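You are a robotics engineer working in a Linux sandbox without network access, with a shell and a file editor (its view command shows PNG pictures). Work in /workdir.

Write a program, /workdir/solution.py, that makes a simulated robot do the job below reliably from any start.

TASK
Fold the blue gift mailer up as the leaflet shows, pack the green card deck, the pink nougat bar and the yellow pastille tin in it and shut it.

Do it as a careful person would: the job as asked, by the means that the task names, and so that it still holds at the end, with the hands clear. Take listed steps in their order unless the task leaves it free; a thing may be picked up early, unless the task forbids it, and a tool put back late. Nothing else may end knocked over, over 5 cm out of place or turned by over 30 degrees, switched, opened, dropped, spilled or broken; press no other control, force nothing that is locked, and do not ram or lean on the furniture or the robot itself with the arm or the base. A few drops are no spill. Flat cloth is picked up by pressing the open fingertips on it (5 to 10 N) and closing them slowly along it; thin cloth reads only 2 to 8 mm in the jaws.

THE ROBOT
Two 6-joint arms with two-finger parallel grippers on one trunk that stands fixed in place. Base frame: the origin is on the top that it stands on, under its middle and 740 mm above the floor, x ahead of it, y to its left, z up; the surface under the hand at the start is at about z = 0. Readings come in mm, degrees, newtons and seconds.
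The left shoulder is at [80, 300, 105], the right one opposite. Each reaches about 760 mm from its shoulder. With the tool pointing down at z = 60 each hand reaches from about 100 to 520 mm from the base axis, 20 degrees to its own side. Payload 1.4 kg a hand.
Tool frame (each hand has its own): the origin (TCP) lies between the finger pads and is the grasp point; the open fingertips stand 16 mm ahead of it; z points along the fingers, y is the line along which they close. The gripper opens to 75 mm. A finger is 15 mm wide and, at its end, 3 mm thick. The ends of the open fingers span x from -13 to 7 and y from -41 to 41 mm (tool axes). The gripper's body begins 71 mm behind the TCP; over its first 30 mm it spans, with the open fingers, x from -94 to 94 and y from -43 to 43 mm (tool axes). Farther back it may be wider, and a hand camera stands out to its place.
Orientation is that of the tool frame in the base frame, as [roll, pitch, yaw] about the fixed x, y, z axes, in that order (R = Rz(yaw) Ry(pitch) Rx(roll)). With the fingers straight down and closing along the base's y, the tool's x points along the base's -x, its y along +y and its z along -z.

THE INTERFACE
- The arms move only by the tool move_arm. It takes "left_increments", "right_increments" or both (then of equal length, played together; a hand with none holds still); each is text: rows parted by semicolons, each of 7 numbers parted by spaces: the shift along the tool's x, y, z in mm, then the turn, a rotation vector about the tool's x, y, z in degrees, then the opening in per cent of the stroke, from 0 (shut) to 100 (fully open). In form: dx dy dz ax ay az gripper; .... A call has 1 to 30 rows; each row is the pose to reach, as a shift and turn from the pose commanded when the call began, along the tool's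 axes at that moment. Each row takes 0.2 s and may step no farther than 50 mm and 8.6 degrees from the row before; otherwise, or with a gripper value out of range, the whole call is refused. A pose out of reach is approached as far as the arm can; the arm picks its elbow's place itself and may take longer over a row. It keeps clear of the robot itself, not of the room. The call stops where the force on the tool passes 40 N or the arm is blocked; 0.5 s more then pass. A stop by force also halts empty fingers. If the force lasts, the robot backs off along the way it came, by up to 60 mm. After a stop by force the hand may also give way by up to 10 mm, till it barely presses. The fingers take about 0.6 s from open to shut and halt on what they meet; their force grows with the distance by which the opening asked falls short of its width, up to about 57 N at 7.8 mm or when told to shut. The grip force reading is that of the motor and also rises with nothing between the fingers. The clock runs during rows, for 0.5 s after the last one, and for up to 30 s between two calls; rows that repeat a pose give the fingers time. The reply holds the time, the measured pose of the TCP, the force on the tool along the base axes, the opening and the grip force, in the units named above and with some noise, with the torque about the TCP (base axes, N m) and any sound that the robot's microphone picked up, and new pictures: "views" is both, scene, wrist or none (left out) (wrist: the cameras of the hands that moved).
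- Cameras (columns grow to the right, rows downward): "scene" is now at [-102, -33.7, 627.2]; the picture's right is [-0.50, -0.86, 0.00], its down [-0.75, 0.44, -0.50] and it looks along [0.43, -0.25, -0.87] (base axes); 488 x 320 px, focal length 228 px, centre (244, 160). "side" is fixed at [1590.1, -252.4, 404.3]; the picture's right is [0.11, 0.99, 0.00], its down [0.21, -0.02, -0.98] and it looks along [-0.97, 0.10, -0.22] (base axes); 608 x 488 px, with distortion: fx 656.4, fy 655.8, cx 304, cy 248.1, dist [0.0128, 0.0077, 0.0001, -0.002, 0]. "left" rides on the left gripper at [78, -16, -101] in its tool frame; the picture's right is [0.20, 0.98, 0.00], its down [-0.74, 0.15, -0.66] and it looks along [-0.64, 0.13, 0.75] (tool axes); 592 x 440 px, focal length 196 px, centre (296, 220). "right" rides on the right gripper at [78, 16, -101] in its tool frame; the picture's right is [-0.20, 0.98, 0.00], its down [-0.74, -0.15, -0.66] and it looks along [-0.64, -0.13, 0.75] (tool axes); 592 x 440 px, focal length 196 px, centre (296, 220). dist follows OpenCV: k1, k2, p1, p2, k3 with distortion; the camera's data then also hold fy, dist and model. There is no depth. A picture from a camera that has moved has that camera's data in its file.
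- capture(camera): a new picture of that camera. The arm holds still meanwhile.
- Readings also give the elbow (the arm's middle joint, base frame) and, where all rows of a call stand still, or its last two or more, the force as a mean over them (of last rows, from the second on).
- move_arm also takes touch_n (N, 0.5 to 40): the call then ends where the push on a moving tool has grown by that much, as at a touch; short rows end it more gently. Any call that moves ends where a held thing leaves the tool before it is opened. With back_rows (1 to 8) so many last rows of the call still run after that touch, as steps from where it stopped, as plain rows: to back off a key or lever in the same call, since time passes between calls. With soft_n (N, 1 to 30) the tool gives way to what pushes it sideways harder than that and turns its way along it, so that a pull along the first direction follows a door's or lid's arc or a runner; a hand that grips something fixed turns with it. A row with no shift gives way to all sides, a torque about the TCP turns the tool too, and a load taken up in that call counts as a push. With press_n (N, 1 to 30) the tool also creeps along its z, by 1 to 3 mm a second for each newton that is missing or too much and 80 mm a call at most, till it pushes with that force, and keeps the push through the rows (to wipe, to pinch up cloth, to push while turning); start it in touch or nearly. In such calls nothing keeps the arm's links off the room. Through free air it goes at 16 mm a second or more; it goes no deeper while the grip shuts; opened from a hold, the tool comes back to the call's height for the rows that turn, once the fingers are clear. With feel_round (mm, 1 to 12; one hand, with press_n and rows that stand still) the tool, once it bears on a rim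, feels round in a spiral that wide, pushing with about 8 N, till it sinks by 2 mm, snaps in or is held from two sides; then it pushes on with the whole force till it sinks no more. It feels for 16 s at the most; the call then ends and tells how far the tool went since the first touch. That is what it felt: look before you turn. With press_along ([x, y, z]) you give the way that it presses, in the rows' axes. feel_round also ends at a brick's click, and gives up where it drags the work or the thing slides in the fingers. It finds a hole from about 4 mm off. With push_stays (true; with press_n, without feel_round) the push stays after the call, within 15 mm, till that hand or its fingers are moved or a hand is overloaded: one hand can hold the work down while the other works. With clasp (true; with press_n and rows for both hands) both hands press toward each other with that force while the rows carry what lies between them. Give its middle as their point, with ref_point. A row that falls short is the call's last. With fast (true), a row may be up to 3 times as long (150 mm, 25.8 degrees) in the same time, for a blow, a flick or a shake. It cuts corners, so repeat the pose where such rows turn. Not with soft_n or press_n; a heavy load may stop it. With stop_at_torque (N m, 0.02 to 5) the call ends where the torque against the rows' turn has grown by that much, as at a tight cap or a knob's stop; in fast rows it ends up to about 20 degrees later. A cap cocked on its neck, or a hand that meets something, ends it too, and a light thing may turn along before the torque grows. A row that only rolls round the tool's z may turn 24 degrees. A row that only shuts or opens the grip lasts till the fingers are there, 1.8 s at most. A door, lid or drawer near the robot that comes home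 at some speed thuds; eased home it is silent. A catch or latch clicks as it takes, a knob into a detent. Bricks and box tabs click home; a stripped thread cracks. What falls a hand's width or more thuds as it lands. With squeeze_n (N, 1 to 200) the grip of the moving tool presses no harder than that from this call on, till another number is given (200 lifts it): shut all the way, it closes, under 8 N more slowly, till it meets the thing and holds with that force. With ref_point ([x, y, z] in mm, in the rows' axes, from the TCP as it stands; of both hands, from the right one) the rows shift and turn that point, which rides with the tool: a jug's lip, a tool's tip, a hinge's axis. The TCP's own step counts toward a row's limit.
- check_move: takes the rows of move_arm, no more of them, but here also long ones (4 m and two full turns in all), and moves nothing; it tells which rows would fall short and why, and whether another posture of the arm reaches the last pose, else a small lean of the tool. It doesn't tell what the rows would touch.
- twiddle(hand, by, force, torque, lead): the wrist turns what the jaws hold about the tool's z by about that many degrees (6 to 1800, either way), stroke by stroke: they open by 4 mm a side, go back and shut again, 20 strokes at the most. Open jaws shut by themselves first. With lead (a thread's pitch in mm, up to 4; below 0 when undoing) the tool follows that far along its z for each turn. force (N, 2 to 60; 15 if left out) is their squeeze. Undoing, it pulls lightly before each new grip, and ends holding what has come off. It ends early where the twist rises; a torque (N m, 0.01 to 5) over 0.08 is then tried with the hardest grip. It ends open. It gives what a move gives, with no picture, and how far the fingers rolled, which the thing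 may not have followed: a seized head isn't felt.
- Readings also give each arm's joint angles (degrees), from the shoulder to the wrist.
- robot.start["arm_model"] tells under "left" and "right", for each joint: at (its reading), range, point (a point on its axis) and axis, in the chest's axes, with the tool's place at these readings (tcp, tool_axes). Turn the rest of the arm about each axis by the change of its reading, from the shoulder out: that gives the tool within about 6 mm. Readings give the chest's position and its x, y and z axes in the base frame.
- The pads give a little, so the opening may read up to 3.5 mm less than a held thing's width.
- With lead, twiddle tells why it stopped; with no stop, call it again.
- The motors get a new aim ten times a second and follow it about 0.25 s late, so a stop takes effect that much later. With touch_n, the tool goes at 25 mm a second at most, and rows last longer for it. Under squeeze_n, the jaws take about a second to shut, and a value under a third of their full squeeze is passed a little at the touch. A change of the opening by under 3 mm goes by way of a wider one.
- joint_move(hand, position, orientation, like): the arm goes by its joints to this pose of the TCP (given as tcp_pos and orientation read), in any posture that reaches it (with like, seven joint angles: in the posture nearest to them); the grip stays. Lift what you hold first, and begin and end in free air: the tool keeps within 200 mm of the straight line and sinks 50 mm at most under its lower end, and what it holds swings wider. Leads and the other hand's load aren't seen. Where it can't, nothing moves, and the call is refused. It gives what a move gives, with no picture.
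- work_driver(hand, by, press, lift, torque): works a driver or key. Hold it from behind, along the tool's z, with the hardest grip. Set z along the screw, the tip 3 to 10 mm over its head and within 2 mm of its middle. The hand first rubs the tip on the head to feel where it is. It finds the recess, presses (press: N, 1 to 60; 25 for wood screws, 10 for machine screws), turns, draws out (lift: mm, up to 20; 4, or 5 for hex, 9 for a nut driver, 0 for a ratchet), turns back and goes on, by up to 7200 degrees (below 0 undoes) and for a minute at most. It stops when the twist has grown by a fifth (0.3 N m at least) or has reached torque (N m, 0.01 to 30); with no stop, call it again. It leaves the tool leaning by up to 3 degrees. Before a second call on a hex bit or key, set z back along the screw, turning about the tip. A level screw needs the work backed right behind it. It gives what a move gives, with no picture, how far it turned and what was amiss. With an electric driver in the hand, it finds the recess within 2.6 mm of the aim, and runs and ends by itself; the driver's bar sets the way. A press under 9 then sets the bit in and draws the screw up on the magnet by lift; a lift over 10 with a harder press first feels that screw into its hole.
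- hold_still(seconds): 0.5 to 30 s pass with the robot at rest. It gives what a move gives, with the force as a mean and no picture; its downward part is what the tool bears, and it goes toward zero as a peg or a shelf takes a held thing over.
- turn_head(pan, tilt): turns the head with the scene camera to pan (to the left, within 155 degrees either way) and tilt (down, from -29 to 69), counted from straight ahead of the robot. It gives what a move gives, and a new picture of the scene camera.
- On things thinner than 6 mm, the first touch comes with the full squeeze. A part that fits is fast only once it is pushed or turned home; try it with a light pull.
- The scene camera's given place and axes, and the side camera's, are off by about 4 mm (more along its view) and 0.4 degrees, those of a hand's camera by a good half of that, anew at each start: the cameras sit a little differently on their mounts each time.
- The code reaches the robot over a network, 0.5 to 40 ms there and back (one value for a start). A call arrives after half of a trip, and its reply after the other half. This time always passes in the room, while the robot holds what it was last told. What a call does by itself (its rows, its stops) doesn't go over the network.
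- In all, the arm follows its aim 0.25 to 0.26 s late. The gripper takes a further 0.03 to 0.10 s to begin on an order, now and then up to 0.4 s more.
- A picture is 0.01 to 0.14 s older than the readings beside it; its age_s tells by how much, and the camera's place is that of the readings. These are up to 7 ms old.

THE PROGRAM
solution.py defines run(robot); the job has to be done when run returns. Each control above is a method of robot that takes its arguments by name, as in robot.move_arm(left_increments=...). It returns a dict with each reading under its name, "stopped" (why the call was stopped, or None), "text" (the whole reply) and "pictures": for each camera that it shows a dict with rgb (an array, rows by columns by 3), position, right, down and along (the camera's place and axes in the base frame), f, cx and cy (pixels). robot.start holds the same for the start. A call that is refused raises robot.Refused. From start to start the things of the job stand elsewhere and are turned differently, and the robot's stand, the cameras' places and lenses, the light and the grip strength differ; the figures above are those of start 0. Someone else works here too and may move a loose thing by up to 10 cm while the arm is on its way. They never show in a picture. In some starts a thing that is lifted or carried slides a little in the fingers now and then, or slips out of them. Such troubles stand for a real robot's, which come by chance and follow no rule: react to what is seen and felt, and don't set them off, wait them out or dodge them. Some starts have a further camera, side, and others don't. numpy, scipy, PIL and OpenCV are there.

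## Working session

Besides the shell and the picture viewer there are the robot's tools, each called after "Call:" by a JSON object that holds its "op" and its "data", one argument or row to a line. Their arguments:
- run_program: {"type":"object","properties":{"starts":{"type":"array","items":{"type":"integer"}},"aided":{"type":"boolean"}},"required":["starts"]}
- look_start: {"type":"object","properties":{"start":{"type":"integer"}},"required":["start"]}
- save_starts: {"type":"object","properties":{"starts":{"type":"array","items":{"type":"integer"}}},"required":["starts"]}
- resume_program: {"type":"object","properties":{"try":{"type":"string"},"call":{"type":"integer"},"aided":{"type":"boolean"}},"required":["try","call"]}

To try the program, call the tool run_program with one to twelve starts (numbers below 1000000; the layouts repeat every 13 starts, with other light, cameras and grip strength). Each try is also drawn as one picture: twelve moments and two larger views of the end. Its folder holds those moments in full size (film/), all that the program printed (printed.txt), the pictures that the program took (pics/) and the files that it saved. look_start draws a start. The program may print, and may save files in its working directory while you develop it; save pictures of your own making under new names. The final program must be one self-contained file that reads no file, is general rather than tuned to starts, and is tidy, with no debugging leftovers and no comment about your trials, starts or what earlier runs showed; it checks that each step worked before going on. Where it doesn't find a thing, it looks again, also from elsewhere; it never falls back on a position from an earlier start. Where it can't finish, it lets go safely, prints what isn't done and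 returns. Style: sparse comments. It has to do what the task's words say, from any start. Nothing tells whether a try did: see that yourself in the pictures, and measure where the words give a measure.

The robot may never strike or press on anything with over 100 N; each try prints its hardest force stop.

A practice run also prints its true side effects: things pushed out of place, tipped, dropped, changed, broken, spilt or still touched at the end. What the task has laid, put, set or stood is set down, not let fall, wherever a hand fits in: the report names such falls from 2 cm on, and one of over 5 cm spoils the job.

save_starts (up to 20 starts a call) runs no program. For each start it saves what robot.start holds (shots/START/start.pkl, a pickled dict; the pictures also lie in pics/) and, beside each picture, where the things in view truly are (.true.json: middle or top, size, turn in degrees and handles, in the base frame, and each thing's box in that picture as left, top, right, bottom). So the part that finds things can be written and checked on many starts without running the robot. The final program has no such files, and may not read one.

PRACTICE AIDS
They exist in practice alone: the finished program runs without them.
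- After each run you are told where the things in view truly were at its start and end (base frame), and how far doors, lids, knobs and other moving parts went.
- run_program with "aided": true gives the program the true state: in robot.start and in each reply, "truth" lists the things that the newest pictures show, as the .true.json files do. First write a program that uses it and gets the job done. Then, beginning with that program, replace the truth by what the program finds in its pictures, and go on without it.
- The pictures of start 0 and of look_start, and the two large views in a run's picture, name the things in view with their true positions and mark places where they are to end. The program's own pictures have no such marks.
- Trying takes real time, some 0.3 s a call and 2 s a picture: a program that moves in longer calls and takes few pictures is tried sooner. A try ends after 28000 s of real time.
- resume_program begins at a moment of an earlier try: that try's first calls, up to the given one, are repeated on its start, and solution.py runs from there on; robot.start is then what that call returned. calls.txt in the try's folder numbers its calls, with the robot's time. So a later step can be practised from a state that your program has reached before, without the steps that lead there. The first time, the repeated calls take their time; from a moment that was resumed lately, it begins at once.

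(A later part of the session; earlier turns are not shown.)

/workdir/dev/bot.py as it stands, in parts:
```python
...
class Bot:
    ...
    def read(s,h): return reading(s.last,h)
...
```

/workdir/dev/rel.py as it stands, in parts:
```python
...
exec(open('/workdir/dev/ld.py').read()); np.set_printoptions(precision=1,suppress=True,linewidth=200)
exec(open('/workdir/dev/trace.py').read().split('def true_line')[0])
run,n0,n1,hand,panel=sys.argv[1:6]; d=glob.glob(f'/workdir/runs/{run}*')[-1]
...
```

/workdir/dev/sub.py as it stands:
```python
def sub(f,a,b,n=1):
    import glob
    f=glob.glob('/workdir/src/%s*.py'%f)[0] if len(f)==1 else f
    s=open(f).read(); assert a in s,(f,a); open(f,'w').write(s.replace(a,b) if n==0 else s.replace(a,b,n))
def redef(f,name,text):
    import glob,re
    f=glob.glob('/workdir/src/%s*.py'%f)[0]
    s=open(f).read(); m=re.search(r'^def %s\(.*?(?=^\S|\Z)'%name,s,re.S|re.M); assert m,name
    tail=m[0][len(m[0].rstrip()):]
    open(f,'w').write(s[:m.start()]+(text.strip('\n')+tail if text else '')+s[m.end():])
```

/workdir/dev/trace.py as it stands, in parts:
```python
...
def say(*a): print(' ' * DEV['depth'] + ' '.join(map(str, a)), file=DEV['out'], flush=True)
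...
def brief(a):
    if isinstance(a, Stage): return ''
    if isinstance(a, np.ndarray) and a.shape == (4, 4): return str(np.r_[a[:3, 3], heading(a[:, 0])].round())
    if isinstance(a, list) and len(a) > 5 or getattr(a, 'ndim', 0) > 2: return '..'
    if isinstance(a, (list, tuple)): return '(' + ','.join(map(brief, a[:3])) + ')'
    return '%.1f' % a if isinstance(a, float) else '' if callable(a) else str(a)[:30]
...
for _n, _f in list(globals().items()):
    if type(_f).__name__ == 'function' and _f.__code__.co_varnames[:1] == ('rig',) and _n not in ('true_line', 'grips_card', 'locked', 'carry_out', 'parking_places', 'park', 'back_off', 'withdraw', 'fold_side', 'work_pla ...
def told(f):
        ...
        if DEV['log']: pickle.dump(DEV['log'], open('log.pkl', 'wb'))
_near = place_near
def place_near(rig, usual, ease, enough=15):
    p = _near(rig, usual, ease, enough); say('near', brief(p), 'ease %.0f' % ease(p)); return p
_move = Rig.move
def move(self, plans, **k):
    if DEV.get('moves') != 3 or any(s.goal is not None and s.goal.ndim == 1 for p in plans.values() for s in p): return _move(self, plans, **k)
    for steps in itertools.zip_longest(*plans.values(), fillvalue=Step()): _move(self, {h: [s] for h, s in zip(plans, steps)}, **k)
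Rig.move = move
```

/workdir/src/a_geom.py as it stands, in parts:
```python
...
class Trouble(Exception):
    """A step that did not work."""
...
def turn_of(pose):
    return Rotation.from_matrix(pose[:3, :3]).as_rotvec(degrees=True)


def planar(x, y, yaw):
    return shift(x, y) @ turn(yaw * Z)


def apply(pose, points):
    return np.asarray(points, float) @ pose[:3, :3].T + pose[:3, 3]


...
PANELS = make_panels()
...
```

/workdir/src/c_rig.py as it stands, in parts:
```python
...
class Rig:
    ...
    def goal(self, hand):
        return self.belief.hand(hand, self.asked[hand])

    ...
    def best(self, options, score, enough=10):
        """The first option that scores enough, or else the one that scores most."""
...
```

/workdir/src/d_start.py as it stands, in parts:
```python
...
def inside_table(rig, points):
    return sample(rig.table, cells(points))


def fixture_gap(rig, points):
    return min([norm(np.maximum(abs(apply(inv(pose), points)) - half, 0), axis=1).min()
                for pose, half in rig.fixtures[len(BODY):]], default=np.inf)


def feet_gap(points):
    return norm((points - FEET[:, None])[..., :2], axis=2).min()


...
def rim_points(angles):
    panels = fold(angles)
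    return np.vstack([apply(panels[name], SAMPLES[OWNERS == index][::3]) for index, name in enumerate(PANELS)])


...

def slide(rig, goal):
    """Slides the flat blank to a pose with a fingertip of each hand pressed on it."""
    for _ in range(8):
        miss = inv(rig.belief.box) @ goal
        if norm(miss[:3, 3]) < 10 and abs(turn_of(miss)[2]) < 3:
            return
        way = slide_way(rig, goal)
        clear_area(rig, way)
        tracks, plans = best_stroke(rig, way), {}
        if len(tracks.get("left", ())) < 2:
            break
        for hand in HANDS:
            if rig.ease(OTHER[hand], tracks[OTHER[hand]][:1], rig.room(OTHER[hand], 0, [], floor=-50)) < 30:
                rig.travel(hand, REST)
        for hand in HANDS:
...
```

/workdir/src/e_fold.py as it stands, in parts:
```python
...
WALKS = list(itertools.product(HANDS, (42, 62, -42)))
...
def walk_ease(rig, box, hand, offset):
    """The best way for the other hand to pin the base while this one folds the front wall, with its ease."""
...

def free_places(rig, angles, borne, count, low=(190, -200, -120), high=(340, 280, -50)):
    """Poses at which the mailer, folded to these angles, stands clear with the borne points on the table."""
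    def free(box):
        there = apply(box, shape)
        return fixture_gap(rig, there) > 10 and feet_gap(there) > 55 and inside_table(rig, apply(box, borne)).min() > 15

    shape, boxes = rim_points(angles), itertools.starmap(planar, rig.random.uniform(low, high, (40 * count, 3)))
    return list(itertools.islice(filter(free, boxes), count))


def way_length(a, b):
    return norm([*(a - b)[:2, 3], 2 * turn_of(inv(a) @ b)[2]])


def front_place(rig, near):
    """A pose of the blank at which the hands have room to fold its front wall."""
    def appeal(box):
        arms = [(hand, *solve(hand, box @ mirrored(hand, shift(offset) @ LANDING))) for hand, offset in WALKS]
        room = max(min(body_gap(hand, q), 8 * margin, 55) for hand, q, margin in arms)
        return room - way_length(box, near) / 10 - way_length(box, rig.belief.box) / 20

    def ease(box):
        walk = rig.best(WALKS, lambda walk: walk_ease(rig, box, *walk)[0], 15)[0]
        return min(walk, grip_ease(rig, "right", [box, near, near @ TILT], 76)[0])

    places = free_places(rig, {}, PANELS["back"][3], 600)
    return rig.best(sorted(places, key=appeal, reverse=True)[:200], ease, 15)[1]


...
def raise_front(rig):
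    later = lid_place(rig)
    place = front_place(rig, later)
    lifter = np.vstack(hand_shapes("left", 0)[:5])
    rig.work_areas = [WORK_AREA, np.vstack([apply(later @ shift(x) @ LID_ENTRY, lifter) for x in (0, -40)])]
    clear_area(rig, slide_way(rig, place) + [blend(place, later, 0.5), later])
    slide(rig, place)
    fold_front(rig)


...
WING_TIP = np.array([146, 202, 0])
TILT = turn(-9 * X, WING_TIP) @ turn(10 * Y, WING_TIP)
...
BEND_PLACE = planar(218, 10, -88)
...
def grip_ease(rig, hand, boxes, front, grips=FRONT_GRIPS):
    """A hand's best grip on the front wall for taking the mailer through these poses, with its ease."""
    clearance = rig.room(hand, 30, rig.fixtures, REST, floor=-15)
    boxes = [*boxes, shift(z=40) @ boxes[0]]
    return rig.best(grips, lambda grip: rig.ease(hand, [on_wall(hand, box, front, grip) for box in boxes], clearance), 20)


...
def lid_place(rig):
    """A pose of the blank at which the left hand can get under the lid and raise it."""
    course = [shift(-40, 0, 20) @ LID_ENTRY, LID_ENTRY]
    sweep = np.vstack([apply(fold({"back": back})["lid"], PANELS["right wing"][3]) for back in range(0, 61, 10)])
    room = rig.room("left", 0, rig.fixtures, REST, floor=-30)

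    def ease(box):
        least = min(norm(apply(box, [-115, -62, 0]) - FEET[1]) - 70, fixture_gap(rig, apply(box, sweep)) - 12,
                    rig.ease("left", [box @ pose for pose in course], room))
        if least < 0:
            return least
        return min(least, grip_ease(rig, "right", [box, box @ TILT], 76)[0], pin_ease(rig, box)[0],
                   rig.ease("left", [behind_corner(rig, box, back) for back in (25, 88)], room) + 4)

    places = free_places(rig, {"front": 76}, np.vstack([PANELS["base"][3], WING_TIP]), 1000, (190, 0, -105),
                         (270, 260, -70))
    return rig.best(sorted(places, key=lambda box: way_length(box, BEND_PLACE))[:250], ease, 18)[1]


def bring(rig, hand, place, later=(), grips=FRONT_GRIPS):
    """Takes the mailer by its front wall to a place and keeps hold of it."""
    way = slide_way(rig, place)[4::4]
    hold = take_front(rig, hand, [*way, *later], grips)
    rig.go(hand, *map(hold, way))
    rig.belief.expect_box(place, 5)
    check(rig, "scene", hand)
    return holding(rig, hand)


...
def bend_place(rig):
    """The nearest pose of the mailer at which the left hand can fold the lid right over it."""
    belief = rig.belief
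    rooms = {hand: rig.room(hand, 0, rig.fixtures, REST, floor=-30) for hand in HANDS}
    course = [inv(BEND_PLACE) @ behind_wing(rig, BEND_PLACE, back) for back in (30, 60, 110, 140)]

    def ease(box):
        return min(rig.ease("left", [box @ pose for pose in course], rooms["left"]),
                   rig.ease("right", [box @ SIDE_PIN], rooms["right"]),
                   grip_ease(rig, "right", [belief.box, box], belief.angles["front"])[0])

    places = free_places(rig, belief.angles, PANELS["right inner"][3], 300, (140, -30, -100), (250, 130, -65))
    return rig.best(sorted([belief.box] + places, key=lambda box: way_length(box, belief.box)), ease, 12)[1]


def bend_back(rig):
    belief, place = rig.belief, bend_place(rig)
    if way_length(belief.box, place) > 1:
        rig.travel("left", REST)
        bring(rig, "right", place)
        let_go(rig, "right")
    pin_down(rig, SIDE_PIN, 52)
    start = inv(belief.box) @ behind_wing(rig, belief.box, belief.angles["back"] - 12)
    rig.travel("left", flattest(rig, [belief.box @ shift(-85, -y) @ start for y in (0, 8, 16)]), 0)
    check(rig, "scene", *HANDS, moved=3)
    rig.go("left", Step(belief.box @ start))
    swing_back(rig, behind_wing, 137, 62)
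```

```bash
cd /workdir && for s in 41 49; do ./so 079_start$s 1 999 130 | awk '/> slide/{p=1} /fold_front/{exit} p' | grep -v '^ *m ' | cut -c1-75; done
cat > tmp/e.py <<'E'
exec(open('dev/sub.py').read())
redef('e','free_places','''
def best_place(rig, angles, borne, regions, cost, ease, enough):
    """The pose of the mailer, folded to these angles, that best weighs the ease of the work against a cost.

    It stands clear with the borne points on the table. Regions give the least and most x, y and yaw to start from."""
    def free(box):
        there = apply(box, shape)
        return fixture_gap(rig, there) > 10 and feet_gap(there) > 55 and inside_table(rig, apply(box, borne)).min() > 15

    def some(low, high, count, origin=np.eye(4)):
        boxes = (origin @ planar(*place) for place in rig.random.uniform(low, high, (40 * count, 3)))
        return itertools.islice(filter(free, boxes), count)

    shape, leaders = rim_points(angles), []
    places = [box for region in regions for box in some(*region, 300 // len(regions))]
    for reach in np.outer((1, 0.6, 0.4, 0.2, 0), (30, 30, 10)):
        for box in sorted(places, key=cost):
            if leaders and leaders[0][0] >= enough - cost(box):
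                break
            leaders = sorted([*leaders, (min(enough, ease(box)) - cost(box), box)], key=lambda pair: -pair[0])[:5]
        places = [box for _, leader in leaders for box in some(-reach, reach, 12, leader)]
    if not leaders:
        raise Trouble("there is no room to work")
    return leaders[0][1]
''')
redef('e','front_place','''
def front_ease(rig, box):
    return rig.best(WALKS, lambda walk: walk_ease(rig, box, *walk)[0], 18)[0]


def front_place(rig, near):
    """A pose of the blank at which the hands have room to fold its front wall."""
    def cost(box):
        return way_length(box, near) / 50 + way_length(box, rig.belief.box) / 100

    def ease(box):
        return min(front_ease(rig, box), grip_ease(rig, "right", [box, near, near @ TILT], 76)[0] + 10)

    return best_place(rig, {}, PANELS["back"][3], [((190, -200, -120), (340, 240, -60))], cost, ease, 18)
''')
s=open('src/e_fold.py').read()
i=s.index('    places = free_places(rig, {"front": 76}'); j=s.index('\n\n\ndef bring(')
s=s[:i]+'''    return best_place(rig, {"front": 76}, np.vstack([PANELS["base"][3], WING_TIP]), [((190, 0, -105), (270, 260, -70))],
                      lambda box: way_length(box, BEND_PLACE) / 50, ease, 18)'''+s[j:]
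i=s.index('    places = free_places(rig, belief.angles, PANELS["right inner"]'); j=s.index('\n\n\ndef bend_back(')
s=s[:i]+'''    if ease(belief.box) > 10:
        return belief.box
    return best_place(rig, belief.angles, PANELS["right inner"][3], [((140, -30, -100), (250, 130, -65))],
                      lambda box: way_length(box, belief.box) / 50, ease, 14)'''+s[j:]
open('src/e_fold.py','w').write(s)
redef('f','place_near','''
def place_near(rig, usual, ease, enough=15):
    regions = [(usual - reach, usual + reach) for reach in np.array([(25, 35, 10), (45, 80, 20), (80, 170, 35)])]
    return best_place(rig, rig.belief.angles, PANELS["base"][3], regions,
                      lambda box: way_length(box, planar(*usual)) / 20, ease, enough)
''')
sub('d','''def slide(rig, goal):
    """Slides the flat blank to a pose with a fingertip of each hand pressed on it."""
    for _ in range(8):
        miss = inv(rig.belief.box) @ goal
        if norm(miss[:3, 3]) < 10 and abs(turn_of(miss)[2]) < 3:
            return
''','''def slide(rig, goal, ease):
    """Slides the flat blank with a fingertip of each hand until the work is about as easy as at the goal."""
    for stroke in range(8):
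        if way_length(rig.belief.box, goal) < 25 and ease(rig.belief.box) > min(14, ease(goal)) - 2 - stroke:
            return
''')
sub('e','    slide(rig, place)\n','    slide(rig, place, lambda box: front_ease(rig, box))\n')
sub('dev/trace.py','''_near = place_near
def place_near(rig, usual, ease, enough=15):
    p = _near(rig, usual, ease, enough); say('near', brief(p), 'ease %.0f' % ease(p)); return p''','''_near = best_place
def best_place(*a):
    t = time.process_time(); p = _near(*a); say('near', brief(p), '%.0fs' % (time.process_time() - t), 'ease %.0f' % a[-2](p)); return p''')
sub('dev/trace.py',"not in ('true_line', ","not in ('true_line', 'best_place', 'lid_place', 'bend_place', 'front_place', ")
E
python tmp/e.py; time ./batch "1 3 tries=2" 4 11;  N=2 ./sum 4 11; grep -h "^ *near" tmp/s{4,11}/out.txt | tr -s ' ' | tr '\n' ' '; ./br 4 11
```

```text
> slide [247. 119. 0. -116.] call 38 t100
 fit 42 lr 0.94 box [142.2 109.2 -103.5] err [4.2 0.2 -0.5] z2 t0
 fit 51 slr 0.96 box [240.4 119.3 -115.2] err [4.4 0.3 -0.2] z2 t0
> slide [232. 171. 0. -102.] call 48 t116
 fit 52 lr 0.97 box [135.8 120. -79.1] err [4.8 -2. -0.1] z2 t0
 fit 61 slr 0.96 box [214.5 162.6 -96.7] err [5.5 -0.4 0.3] z2 t0
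 fit 66 lr 0.98 box [214.6 162.5 -96.8] err [5.6 -0.5 0.2] z2 t0
 fit 76 slr 0.97 box [225.3 168.7 -99.4] err [5.3 -0.3 -0.4] z2 t0
4:  FAILED Trouble('the front wall is out of reach')
   RETRY [raise_front:132, fold_front:95] the front wall is out of reach
   RETRY [raise_front:132, fold_front:95] the front wall is out of reach
11: 3 call 220 t330 cpu11 ALL DONE
   RETRY [raise_front:132, fold_front:113] out of reach
near [215. 182. 0. -88.] 6s ease 19 near [244. 201. 0. -98.] 8s ease -30 near [216. 182. 0. -88.] 5s ease 19 near [236. 207. 0. -99.] 7s ease -30 near [230. 191. 0. -81.] 6s ease 19 near [249. 192. 0. -86.] 17s ease 11 near [229. 188. 0. -80.] 6s ease 19 near [248. 188. 0. -87.] 18s ease 11  near [233. 189. 0. -80.] 5s ease 18 near [205. 39. 0. -81.] 4s ease 15 4:|1 e19 e-30 e19 e-30 
11:|1 e19 e11 !r[ 90 42 73 68 101 -93 ] 41 other 2 e19 e11 |2 e18 r(233,189,-80) |3 e15 r(205,39,-81) 
real	1m59.743s
user	2m53.185s
sys	0m0.413s
```

```bash
cd /workdir && wc -l src/*.py && cat mk rs batch sum br && ls runs | tail -5 && ps aux | grep python | head
```

```text
   233 src/a_geom.py
   440 src/b_see.py
   320 src/c_rig.py
   338 src/d_start.py
   338 src/e_fold.py
   296 src/f_sides.py
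   217 src/g_shut.py
    94 src/h_run.py
  2276 total
#!/usr/bin/env python
"""mk [final | first last [rundir]] [at=call] [x=extra.py] [moves=1]"""
import sys,glob,pickle
a=[x for x in sys.argv[1:] if '=' not in x]; kw=dict(x.split('=') for x in sys.argv[1:] if '=' in x)
s=''.join(open(f).read() for f in sorted(glob.glob('/workdir/src/*.py')))
if a!=['final']:
    s+=(open(kw['x']).read() if 'x' in kw else '')+open('/workdir/dev/trace.py').read()+f"DEV.update(first={a[0]},last={a[1]},moves={kw.get('moves',0)},tries={kw.get('tries',0)})\n"
    if a[2:]:
        d=f'/workdir/runs/{a[2]}'
        if 'at' in kw:
            n=int(kw['at']); st=max((x for x in(pickle.load(open(f,'rb')) for f in glob.glob(d+'/state*.pkl')) if x['n']<=n),key=lambda x:x['n'])
            for r in pickle.load(open(d+'/log.pkl','rb')):
                if r['n']>n: break
                st['belief']['mean']=r['mean']; st.update(n=r['n'],asked=r['asked'],openings=r.get('openings') or {h:r[h+'_opening'] for h in('left','right')},**r.get('more',{}))
                if r['cov'] is not None: st['belief']['cov']=r['cov'].astype(float)
        else: st=pickle.load(open(f'{d}/state{a[0]}.pkl','rb'))
        s+=f"DEV['state']={pickle.dumps(st)!r}\n"; print('resume at call',st['n'])
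open('/workdir/solution.py','w').write(s)
#!/usr/bin/env python
"""replica run: rs seed [first [last]] [k=v sim options] ; film via ./film"""
import sys,os,glob,pickle
os.environ['OMP_NUM_THREADS']=os.environ['OPENBLAS_NUM_THREADS']='1'
sys.path.insert(0,'/workdir/dev'); import sim
sim.cv2.setNumThreads(1)
a=[x for x in sys.argv[1:] if '=' not in x]; kw={k:v if k=='x' else eval(v) for k,v in(x.split('=') for x in sys.argv[1:] if '=' in x)}
seed=int(a[0]); first=int(a[1]) if a[1:] else 0; last=int(a[2]) if a[2:] else 99; d=f'/workdir/tmp/s{seed}'; os.makedirs(d,exist_ok=True)
G={}
for f in sorted(glob.glob('/workdir/src/*.py'))+([kw.pop('x')] if 'x' in kw else [])+['/workdir/dev/trace.py']: exec(compile(open(f).read(),f,'exec'),G)
G['DEV'].update(dir=d,first=first,last=last,moves=kw.pop('moves',0),tries=kw.pop('tries',0))
if first:
    s=sim.Sim.__new__(sim.Sim); s.__dict__=pickle.load(open(f'{d}/sim{first}.pkl','rb')); s.__dict__.update(kw); s.start=s.reply(); G['DEV']['state']=open(f'{d}/state{first}.pkl','rb').read()
else:
    for f in glob.glob(d+'/*'): os.remove(f)
    s=sim.Sim(seed,**kw)
s.film=[s.d.time,.2]; s.frames=[]; G['run'](s); pickle.dump(s.__dict__,open(d+'/end.pkl','wb'))
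#!/bin/bash
# batch "args" seeds... : replica runs, two at a time, from a frozen copy of src
a=$1; shift
printf '%s\n' "$@" | xargs -P2 -I{} sh -c "./rs {} $a >tmp/b{}.log 2>&1"
#!/bin/bash
for s in "$@"; do f=tmp/s$s/out.txt; [ -f $f ] || f=$s/out.txt; echo "$s: $(grep '== done' $f | tail -1 | cut -c9-) $(grep 'FAILED\|ALL DONE' $f | sed "s/\['run:[0-9]*'\] //" | cut -c1-200)"; grep RETRY $f | sed "s/ box \[.*//;s/^ */   /;s/'//g;s/a move ended early: //" | head -${N:-3} | cut -c1-170; done
#!/bin/bash
for s in "$@"; do f=tmp/s$s/out.txt; [ -f $f ] || f=$s/out.txt; echo -n "$s:"; grep 'near .*ease\|^== [0-9]\|> bring\|!!' $f | grep -v heard | grep -v 'hand): force' | sed -E 's/.*near .* ease (.*)/e\1/; s/^== ([0-9]+).*/|\1/; s/.*> bring (.)[a-z]* \[ *([-0-9]+)\. +([-0-9]+)\. +-?0\. +([-0-9]+)\..*/\1(\2,\3,\4)/; s/ *!! [0-9]+ (.)[a-z]* +row [0-9]+ q \[(.*)\] gap/!\1[\2]/; s/\.[0-9]?//g; s/  */ /g' | tr '\n' ' ' | sed -E 's/(\|[0-9]+ )+(\|[0-9]+ )/\2/g' | cut -c1-${W:-520}; echo; done | grep .
078_start3
079_start39
079_start41
079_start49
080_start39
agent    17783  0.0  0.0   4320  2604 ?        S    10:27   0:00 grep python
```

```bash
cd /workdir && cat src/e_fold.py
```

```text
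# ---------------------------------------------------------------- the front wall

PINS = [tool((x, 38, CARD + 3), azimuth, lean, spin) for x, lean in ((-15, 30), (-35, 20), (-35, 40))
        for spin in (90, 135, 45) for azimuth in (0, -25)]
WALKS = list(itertools.product(HANDS, (42, 62, -42)))
WALK_OPENING = 44
WORK_AREA = [(120, -150), (170, -255), (290, -255), (310, 0), (280, 305), (150, 305), (120, 200)]


def on_front(finger, angle, under, yaw, roll, lean):
    """A right hand with one finger against the front wall, its tip reaching that far under the wall's edge."""
    pose = turn(yaw * Z) @ turn(roll * Y) @ tool((0, 0, 0), 90, lean)
    radius, under = (73, under) if angle + lean < 90 else (73 - under, 0)
    point = apply(fold({"front": angle})["front"], (23 * finger, -54 - radius, 0))
    return shift(*point) @ pose @ shift(-5, -finger * (WALK_OPENING / 2 + 1), under)


# Poses and pushes by which the fingertips lift the wall's edge by friction, in turns, and then fold the wall.
LANDING = shift(y=-4, z=0.5) @ on_front(-1, 0, 0, -4, -2, 0)
WALK = [(on_front(*pace), 7) for pace in (
    (-1, 0, 0.5, -4, -2, 0), (-1, 1.2, 0, -4, -2, 0), (-1, 3, 0, -4, 3.5, 0), (1, 3, 2.8, 4, 3.5, 0),
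    (1, 6, 2.8, 4, -4.5, 3), (-1, 6, 6.3, -4, -4.5, 5), (-1, 13, 6.3, -4, 9, 8), (1, 13, 13, 6, 9, 10),
    (1, 26, 12, 10, 4, 10))]
ARC = [(on_front(1, angle, 12, np.interp(angle, (26, 90), (10, 0)), 0, np.interp(angle, (80, 120), (10, 3))),
        np.interp(angle, (26, 70), (5.5, 1.5))) for angle in np.linspace(36, 139, 11)]


def walk_ease(rig, box, hand, offset):
    """The best way for the other hand to pin the base while this one folds the front wall, with its ease."""
    poses = [box @ mirrored(hand, shift(offset) @ pose) for pose, _ in ARC[::-2] + [(shift(z=25) @ LANDING, 0)] + WALK]
    ease = rig.ease(hand, poses, rig.room(hand, WALK_OPENING, rig.fixtures, REST, floor=-20))
    if ease < 0:
        return ease - 20, None
    wall = [slab(fold({"front": 137}, box)["front"], PANELS["front"][3])] + rig.fixtures
    rooms = [rig.room(OTHER[hand], 0, wall, rig.belief.aim(hand, pose)[0], floor=-20) for pose in poses[:7:3]]
    room, pin = rig.best([mirrored(hand, pin) for pin in PINS], lambda pin: rig.ease(
        OTHER[hand], [shift(z=z) @ box @ pin for z in (0, 30)], lambda q: min(room(q) for room in rooms)), 20)
    return min(ease, room), pin


def best_place(rig, angles, borne, regions, cost, ease, enough):
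    """The pose of the mailer, folded to these angles, that best weighs the ease of the work against a cost.

    It stands clear with the borne points on the table. Regions give the least and most x, y and yaw to start from."""
    def free(box):
        there = apply(box, shape)
        return fixture_gap(rig, there) > 10 and feet_gap(there) > 55 and inside_table(rig, apply(box, borne)).min() > 15

    def some(low, high, count, origin=np.eye(4)):
        boxes = (origin @ planar(*place) for place in rig.random.uniform(low, high, (40 * count, 3)))
        return itertools.islice(filter(free, boxes), count)

    shape, leaders = rim_points(angles), []
    places = [box for region in regions for box in some(*region, 300 // len(regions))]
    for reach in np.outer((1, 0.6, 0.4, 0.2, 0), (30, 30, 10)):
        for box in sorted(places, key=cost):
            if leaders and leaders[0][0] >= enough - cost(box):
                break
            leaders = sorted([*leaders, (min(enough, ease(box)) - cost(box), box)], key=lambda pair: -pair[0])[:5]
        places = [box for _, leader in leaders for box in some(-reach, reach, 12, leader)]
    if not leaders:
        raise Trouble("there is no room to work")
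    return leaders[0][1]


def way_length(a, b):
    return norm([*(a - b)[:2, 3], 2 * turn_of(inv(a) @ b)[2]])


def front_ease(rig, box):
    return rig.best(WALKS, lambda walk: walk_ease(rig, box, *walk)[0], 18)[0]


def front_place(rig, near):
    """A pose of the blank at which the hands have room to fold its front wall."""
    def cost(box):
        return way_length(box, near) / 50 + way_length(box, rig.belief.box) / 100

    def ease(box):
        return min(front_ease(rig, box), grip_ease(rig, "right", [box, near, near @ TILT], 76)[0] + 10)

    return best_place(rig, {}, PANELS["back"][3], [((190, -200, -120), (340, 240, -60))], cost, ease, 18)


def fold_front(rig):
    belief = rig.belief
    rig.rest()
    walks = sorted(WALKS, key=lambda walk: -body_gap(
        walk[0], belief.aim(walk[0], belief.box @ mirrored(walk[0], shift(walk[1]) @ LANDING))[0]))
    _, (hand, offset) = rig.best(walks, lambda walk: walk_ease(rig, belief.box, *walk)[0], 12)
    other, pin = OTHER[hand], walk_ease(rig, belief.box, hand, offset)[1]
    if pin is None:
        raise Trouble("the front wall is out of reach")

    def place(pose):
        return belief.box @ mirrored(hand, shift(offset) @ pose)

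    def steps(course, speed, down=0, wait=0):
        return [Step(rig.pushing(hand, place(pose), push * belief.box[:3, 1] - down * Z), None, speed, wait)
                for pose, push in course]

    rig.travel(other, shift(z=30) @ belief.box @ pin, 0)
    check(rig, other, "scene", moved=1)
    rig.go(other, Step(shift(z=6) @ belief.box @ pin))
    rig.press(other, belief.box @ pin, CARD, 24)
    for _ in range(3):
        rig.travel(hand, place(shift(0, -5, 25) @ LANDING), WALK_OPENING)
        check(rig, hand, moved=1)
        rig.go(hand, Step(shift(z=5) @ place(LANDING), speed=60))
        rig.touch(hand, place(LANDING), 0)
        rig.go(hand, *steps(WALK[:1], 60, 9), *steps(WALK[:2], 10), *steps(WALK[2:], 60, wait=0.2))
        if gauge(rig, "front", (0, 40), hand) > 16:
            break
        rig.go(hand, Step(place(shift(0, -10, 25) @ LANDING)))
    else:
        raise Trouble("no finger got under the front wall")
    rig.go(hand, *steps(ARC, 60), Step(wait=4), *steps(ARC[:2:-1], 100), Step(place(shift(0, -12, 18) @ ARC[3][0])))
    rig.go(other, Step(shift(z=30) @ belief.box @ pin))
    gauge(rig, "front", (0, 100), hand, other)
    rig.rest()


def raise_front(rig):
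    later = lid_place(rig)
    place = front_place(rig, later)
    lifter = np.vstack(hand_shapes("left", 0)[:5])
    rig.work_areas = [WORK_AREA, np.vstack([apply(later @ shift(x) @ LID_ENTRY, lifter) for x in (0, -40)])]
    clear_area(rig, slide_way(rig, place) + [blend(place, later, 0.5), later])
    slide(rig, place, lambda box: front_ease(rig, box))
    fold_front(rig)


# ---------------------------------------------------------------- the back wall

WING_TIP = np.array([146, 202, 0])
TILT = turn(-9 * X, WING_TIP) @ turn(10 * Y, WING_TIP)
LID_ENTRY = mirrored("left", tool((54, 268, 5), 160, 57, -90))
FRONT_GRIPS = [tool((x, -54, 50), 180, lean, spin) for x, lean in ((55, 30), (55, 10), (45, -15), (-30, -10))
               for spin in (180, 0)]
SIDE_GRIPS = [tool((52, -54, 51), 180, lean, 180) for lean in (38, 22, 46)]
BASE_PINS = [tool((55, y, CARD), *attitude) for y, *attitude in (
    (0, 135, 20, 120), (-12, 150, 20, 135), (-12, 165, 30, 150), (0, 165, 40, 150))]
SIDE_PIN = tool((208, 25, CARD), 90, 0, 180)
BEND_PLACE = planar(218, 10, -88)
FINGER_EDGES = np.array([(x, side * thick, z) for a, b in zip(FINGER, FINGER[1:4])
                         for z, low, thick in np.linspace(a, b, 12) for x in (low, 5) for side in (1, -1)])


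def on_wall(hand, box, front, grip):
    return box @ turn((90 - front) * X, PANELS["front"][1]) @ mirrored(hand, grip)


def grip_ease(rig, hand, boxes, front, grips=FRONT_GRIPS):
    """A hand's best grip on the front wall for taking the mailer through these poses, with its ease."""
    clearance = rig.room(hand, 30, rig.fixtures, REST, floor=-15)
    boxes = [*boxes, shift(z=40) @ boxes[0]]
    return rig.best(grips, lambda grip: rig.ease(hand, [on_wall(hand, box, front, grip) for box in boxes], clearance), 20)


def grips_card(rig, hand):
    return rig.openings[hand] == 0 and 0.8 < rig.width(hand) < 6


def take_front(rig, hand, boxes, grips):
    """Grips the front wall so that the hand can take the mailer through these poses."""
    if grips_card(rig, hand):
        if any(np.allclose(grip, rig.grasps[hand]) for grip in grips):
            return holding(rig, hand)
        let_go(rig, hand)
    belief = rig.belief
    grip = rig.grasps[hand] = grip_ease(rig, hand, [belief.box, *boxes], belief.angles["front"], grips)[1]

    def over(height):
        return shift(z=height) @ on_wall(hand, belief.box, belief.angles["front"], grip)

    for _ in range(4):
        box = belief.box
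        rig.travel(hand, over(40), 34)
        check(rig, hand, moved=2)
        if norm((belief.box - box)[:3, 3]) < 12:
            break
    rig.go(hand, Step(over(38)), Step(over(0), speed=80), Step(opening=0, wait=0.6), squeeze_n=40)
    if not grips_card(rig, hand):
        raise Trouble(f"the {hand} hand missed the front wall")
    return holding(rig, hand)


def holding(rig, hand):
    """For a hand that grips the front wall, a function that gives its step to a pose of the mailer and a wall angle."""
    grip = inv(rig.belief.panels()["front"]) @ rig.goal(hand)
    return lambda box, front=rig.belief.angles["front"]: Step(fold({"front": front}, box)["front"] @ grip, speed=80)


def let_go(rig, hand):
    rig.go(hand, Step(opening=34, wait=0.4), Step(shift(z=45) @ rig.goal(hand)))


def against(flaps, angles, spot, attitude):
    """The shut right hand against the outer face of flaps that lie in one plane, its tip at a spot of the blank."""
    panel = fold(angles)[flaps[0]]
    pose = shift(*apply(panel, (*spot, 0))) @ attitude
    points = apply(inv(panel) @ pose, FINGER_EDGES)
    over = np.any([(abs(points - middle[:3, 3]) < half + 2)[:, :2].all(1)
                   for name, middle, half in STRIPS if name in flaps], 0)
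    return shift(*-points[over, 2].max() * panel[:3, 2]) @ pose


def flattest(rig, poses):
    """The first of these poses that the left hand takes with ease."""
    room = rig.room("left", 0, rig.fixtures, REST, floor=-16)
    return rig.best(poses, lambda pose: rig.ease("left", [pose], room), 16)[1]


def behind_corner(rig, box, back):
    """The left hand bearing the lid's corner with the back wall at this angle. It slips outwards as it lifts."""
    slant, skew, lid, x = (np.interp(back, (0, 25, 90), values) for values in (
        (-20, 8, 22), (33, 14, 8), (0, 11, 12), (52, 53, 61)))
    return flattest(rig, (box @ mirrored("left", against(
        ("lid", "tuck"), {"back": back, "lid": lid}, (x, 264 + back / 6),
        turn((back + lid) * X) @ tool((0, 0, 0), 180 + slant + more / 3, 90 - skew - more, -90)))
                          for more in range(0, 36 - int(skew), 2)))


def behind_wing(rig, box, back):
    """The left hand bearing the lid close to the back wall, turned as far behind the wing as the arm allows."""
    skew = np.interp(back, (10, 20, 35, 60, 85, 110, 140), (42, 33, 15, 0, -8, -18, -28))
    lid = fold({"back": back, "lid": rig.belief.angles["lid"]})["lid"]
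    return flattest(rig, (box @ mirrored("left", lid @ tool((72, 146 + back / 10, -1), 218 + more / 2, 90 - skew - more, -15)
                                         @ shift(-5)) for more in range(0, 30, 3)))


def pin_ease(rig, box):
    """The best way for the right hand to pin the base while the left one raises the lid, with its ease."""
    room = rig.room("right", 0, rig.fixtures, rig.belief.aim("left", behind_corner(rig, box, 90))[0], floor=-30)
    return rig.best(BASE_PINS, lambda pin: rig.ease("right", [box @ pin, shift(z=30) @ box @ pin], room), 20)


def lid_place(rig):
    """A pose of the blank at which the left hand can get under the lid and raise it."""
    course = [shift(-40, 0, 20) @ LID_ENTRY, LID_ENTRY]
    sweep = np.vstack([apply(fold({"back": back})["lid"], PANELS["right wing"][3]) for back in range(0, 61, 10)])
    room = rig.room("left", 0, rig.fixtures, REST, floor=-30)

    def ease(box):
        least = min(norm(apply(box, [-115, -62, 0]) - FEET[1]) - 70, fixture_gap(rig, apply(box, sweep)) - 12,
                    rig.ease("left", [box @ pose for pose in course], room))
        if least < 0:
            return least
        return min(least, grip_ease(rig, "right", [box, box @ TILT], 76)[0], pin_ease(rig, box)[0],
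                   rig.ease("left", [behind_corner(rig, box, back) for back in (25, 88)], room) + 4)

    return best_place(rig, {"front": 76}, np.vstack([PANELS["base"][3], WING_TIP]), [((190, 0, -105), (270, 260, -70))],
                      lambda box: way_length(box, BEND_PLACE) / 50, ease, 18)


def bring(rig, hand, place, later=(), grips=FRONT_GRIPS):
    """Takes the mailer by its front wall to a place and keeps hold of it."""
    way = slide_way(rig, place)[4::4]
    hold = take_front(rig, hand, [*way, *later], grips)
    rig.go(hand, *map(hold, way))
    rig.belief.expect_box(place, 5)
    check(rig, "scene", hand)
    return holding(rig, hand)


def get_under_lid(rig):
    """Tilts the blank by its front wall so that the left fingertips fit under the lid."""
    place = lid_place(rig)
    hold = bring(rig, "right", place, [place @ TILT])
    box = rig.belief.box
    rig.travel("left", box @ shift(-38, 0, 20) @ LID_ENTRY, 0)
    rig.go("right", hold(box @ TILT))
    rig.go("left", Step(box @ shift(-33) @ LID_ENTRY), Step(box @ LID_ENTRY, speed=60))
    rig.go("right", hold(box @ shift(-5)))
    let_go(rig, "right")


def pin_down(rig, pin, opening=0):
    rig.travel("right", shift(z=25) @ rig.belief.box @ pin, opening)
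    rig.go("right", Step(shift(z=6) @ rig.belief.box @ pin))
    rig.press("right", rig.belief.box @ pin, CARD, 18)


def swing_back(rig, behind, most, least):
    """Bends the back wall to the most angle with the left hand and lets it spring back, to the least or more."""
    belief = rig.belief
    _, most = rig.best(range(most, most - 16, -3), lambda back: rig.ease("left", [behind(rig, belief.box, back)]), 6)
    there, home = ([Step(behind(rig, belief.box, back)) for back in np.linspace(*ends, 8)]
                   for ends in ((belief.angles["back"] + 5, most), (most, least - 7)))
    rig.go("left", *there, Step(wait=4), *home)
    rig.go("right", Step(rig.pose("right")), Step(shift(z=30) @ rig.pose("right")))
    for crease in ("lid", "left wing", "right wing"):
        belief.expect(crease, belief.angles[crease], 8)
    gauge(rig, "back", (0, 100), "scene", *HANDS)


def lift_lid(rig):
    """Bends the back wall far enough for the lid to stand by itself."""
    belief = rig.belief
    get_under_lid(rig)
    pin_down(rig, pin_ease(rig, belief.box)[1])
    belief.expect("back", 4, 2)
    belief.expect("lid", 2, 2)
    check(rig, "scene", *HANDS, moved=6)
    swing_back(rig, behind_corner, 94, 35)


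def bend_place(rig):
    """The nearest pose of the mailer at which the left hand can fold the lid right over it."""
    belief = rig.belief
    rooms = {hand: rig.room(hand, 0, rig.fixtures, REST, floor=-30) for hand in HANDS}
    course = [inv(BEND_PLACE) @ behind_wing(rig, BEND_PLACE, back) for back in (30, 60, 110, 140)]

    def ease(box):
        return min(rig.ease("left", [box @ pose for pose in course], rooms["left"]),
                   rig.ease("right", [box @ SIDE_PIN], rooms["right"]),
                   grip_ease(rig, "right", [belief.box, box], belief.angles["front"])[0])

    if ease(belief.box) > 10:
        return belief.box
    return best_place(rig, belief.angles, PANELS["right inner"][3], [((140, -30, -100), (250, 130, -65))],
                      lambda box: way_length(box, belief.box) / 50, ease, 14)


def bend_back(rig):
    belief, place = rig.belief, bend_place(rig)
    if way_length(belief.box, place) > 1:
        rig.travel("left", REST)
        bring(rig, "right", place)
        let_go(rig, "right")
    pin_down(rig, SIDE_PIN, 52)
    start = inv(belief.box) @ behind_wing(rig, belief.box, belief.angles["back"] - 12)
    rig.travel("left", flattest(rig, [belief.box @ shift(-85, -y) @ start for y in (0, 8, 16)]), 0)
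    check(rig, "scene", *HANDS, moved=3)
    rig.go("left", Step(belief.box @ start))
    swing_back(rig, behind_wing, 137, 62)
```

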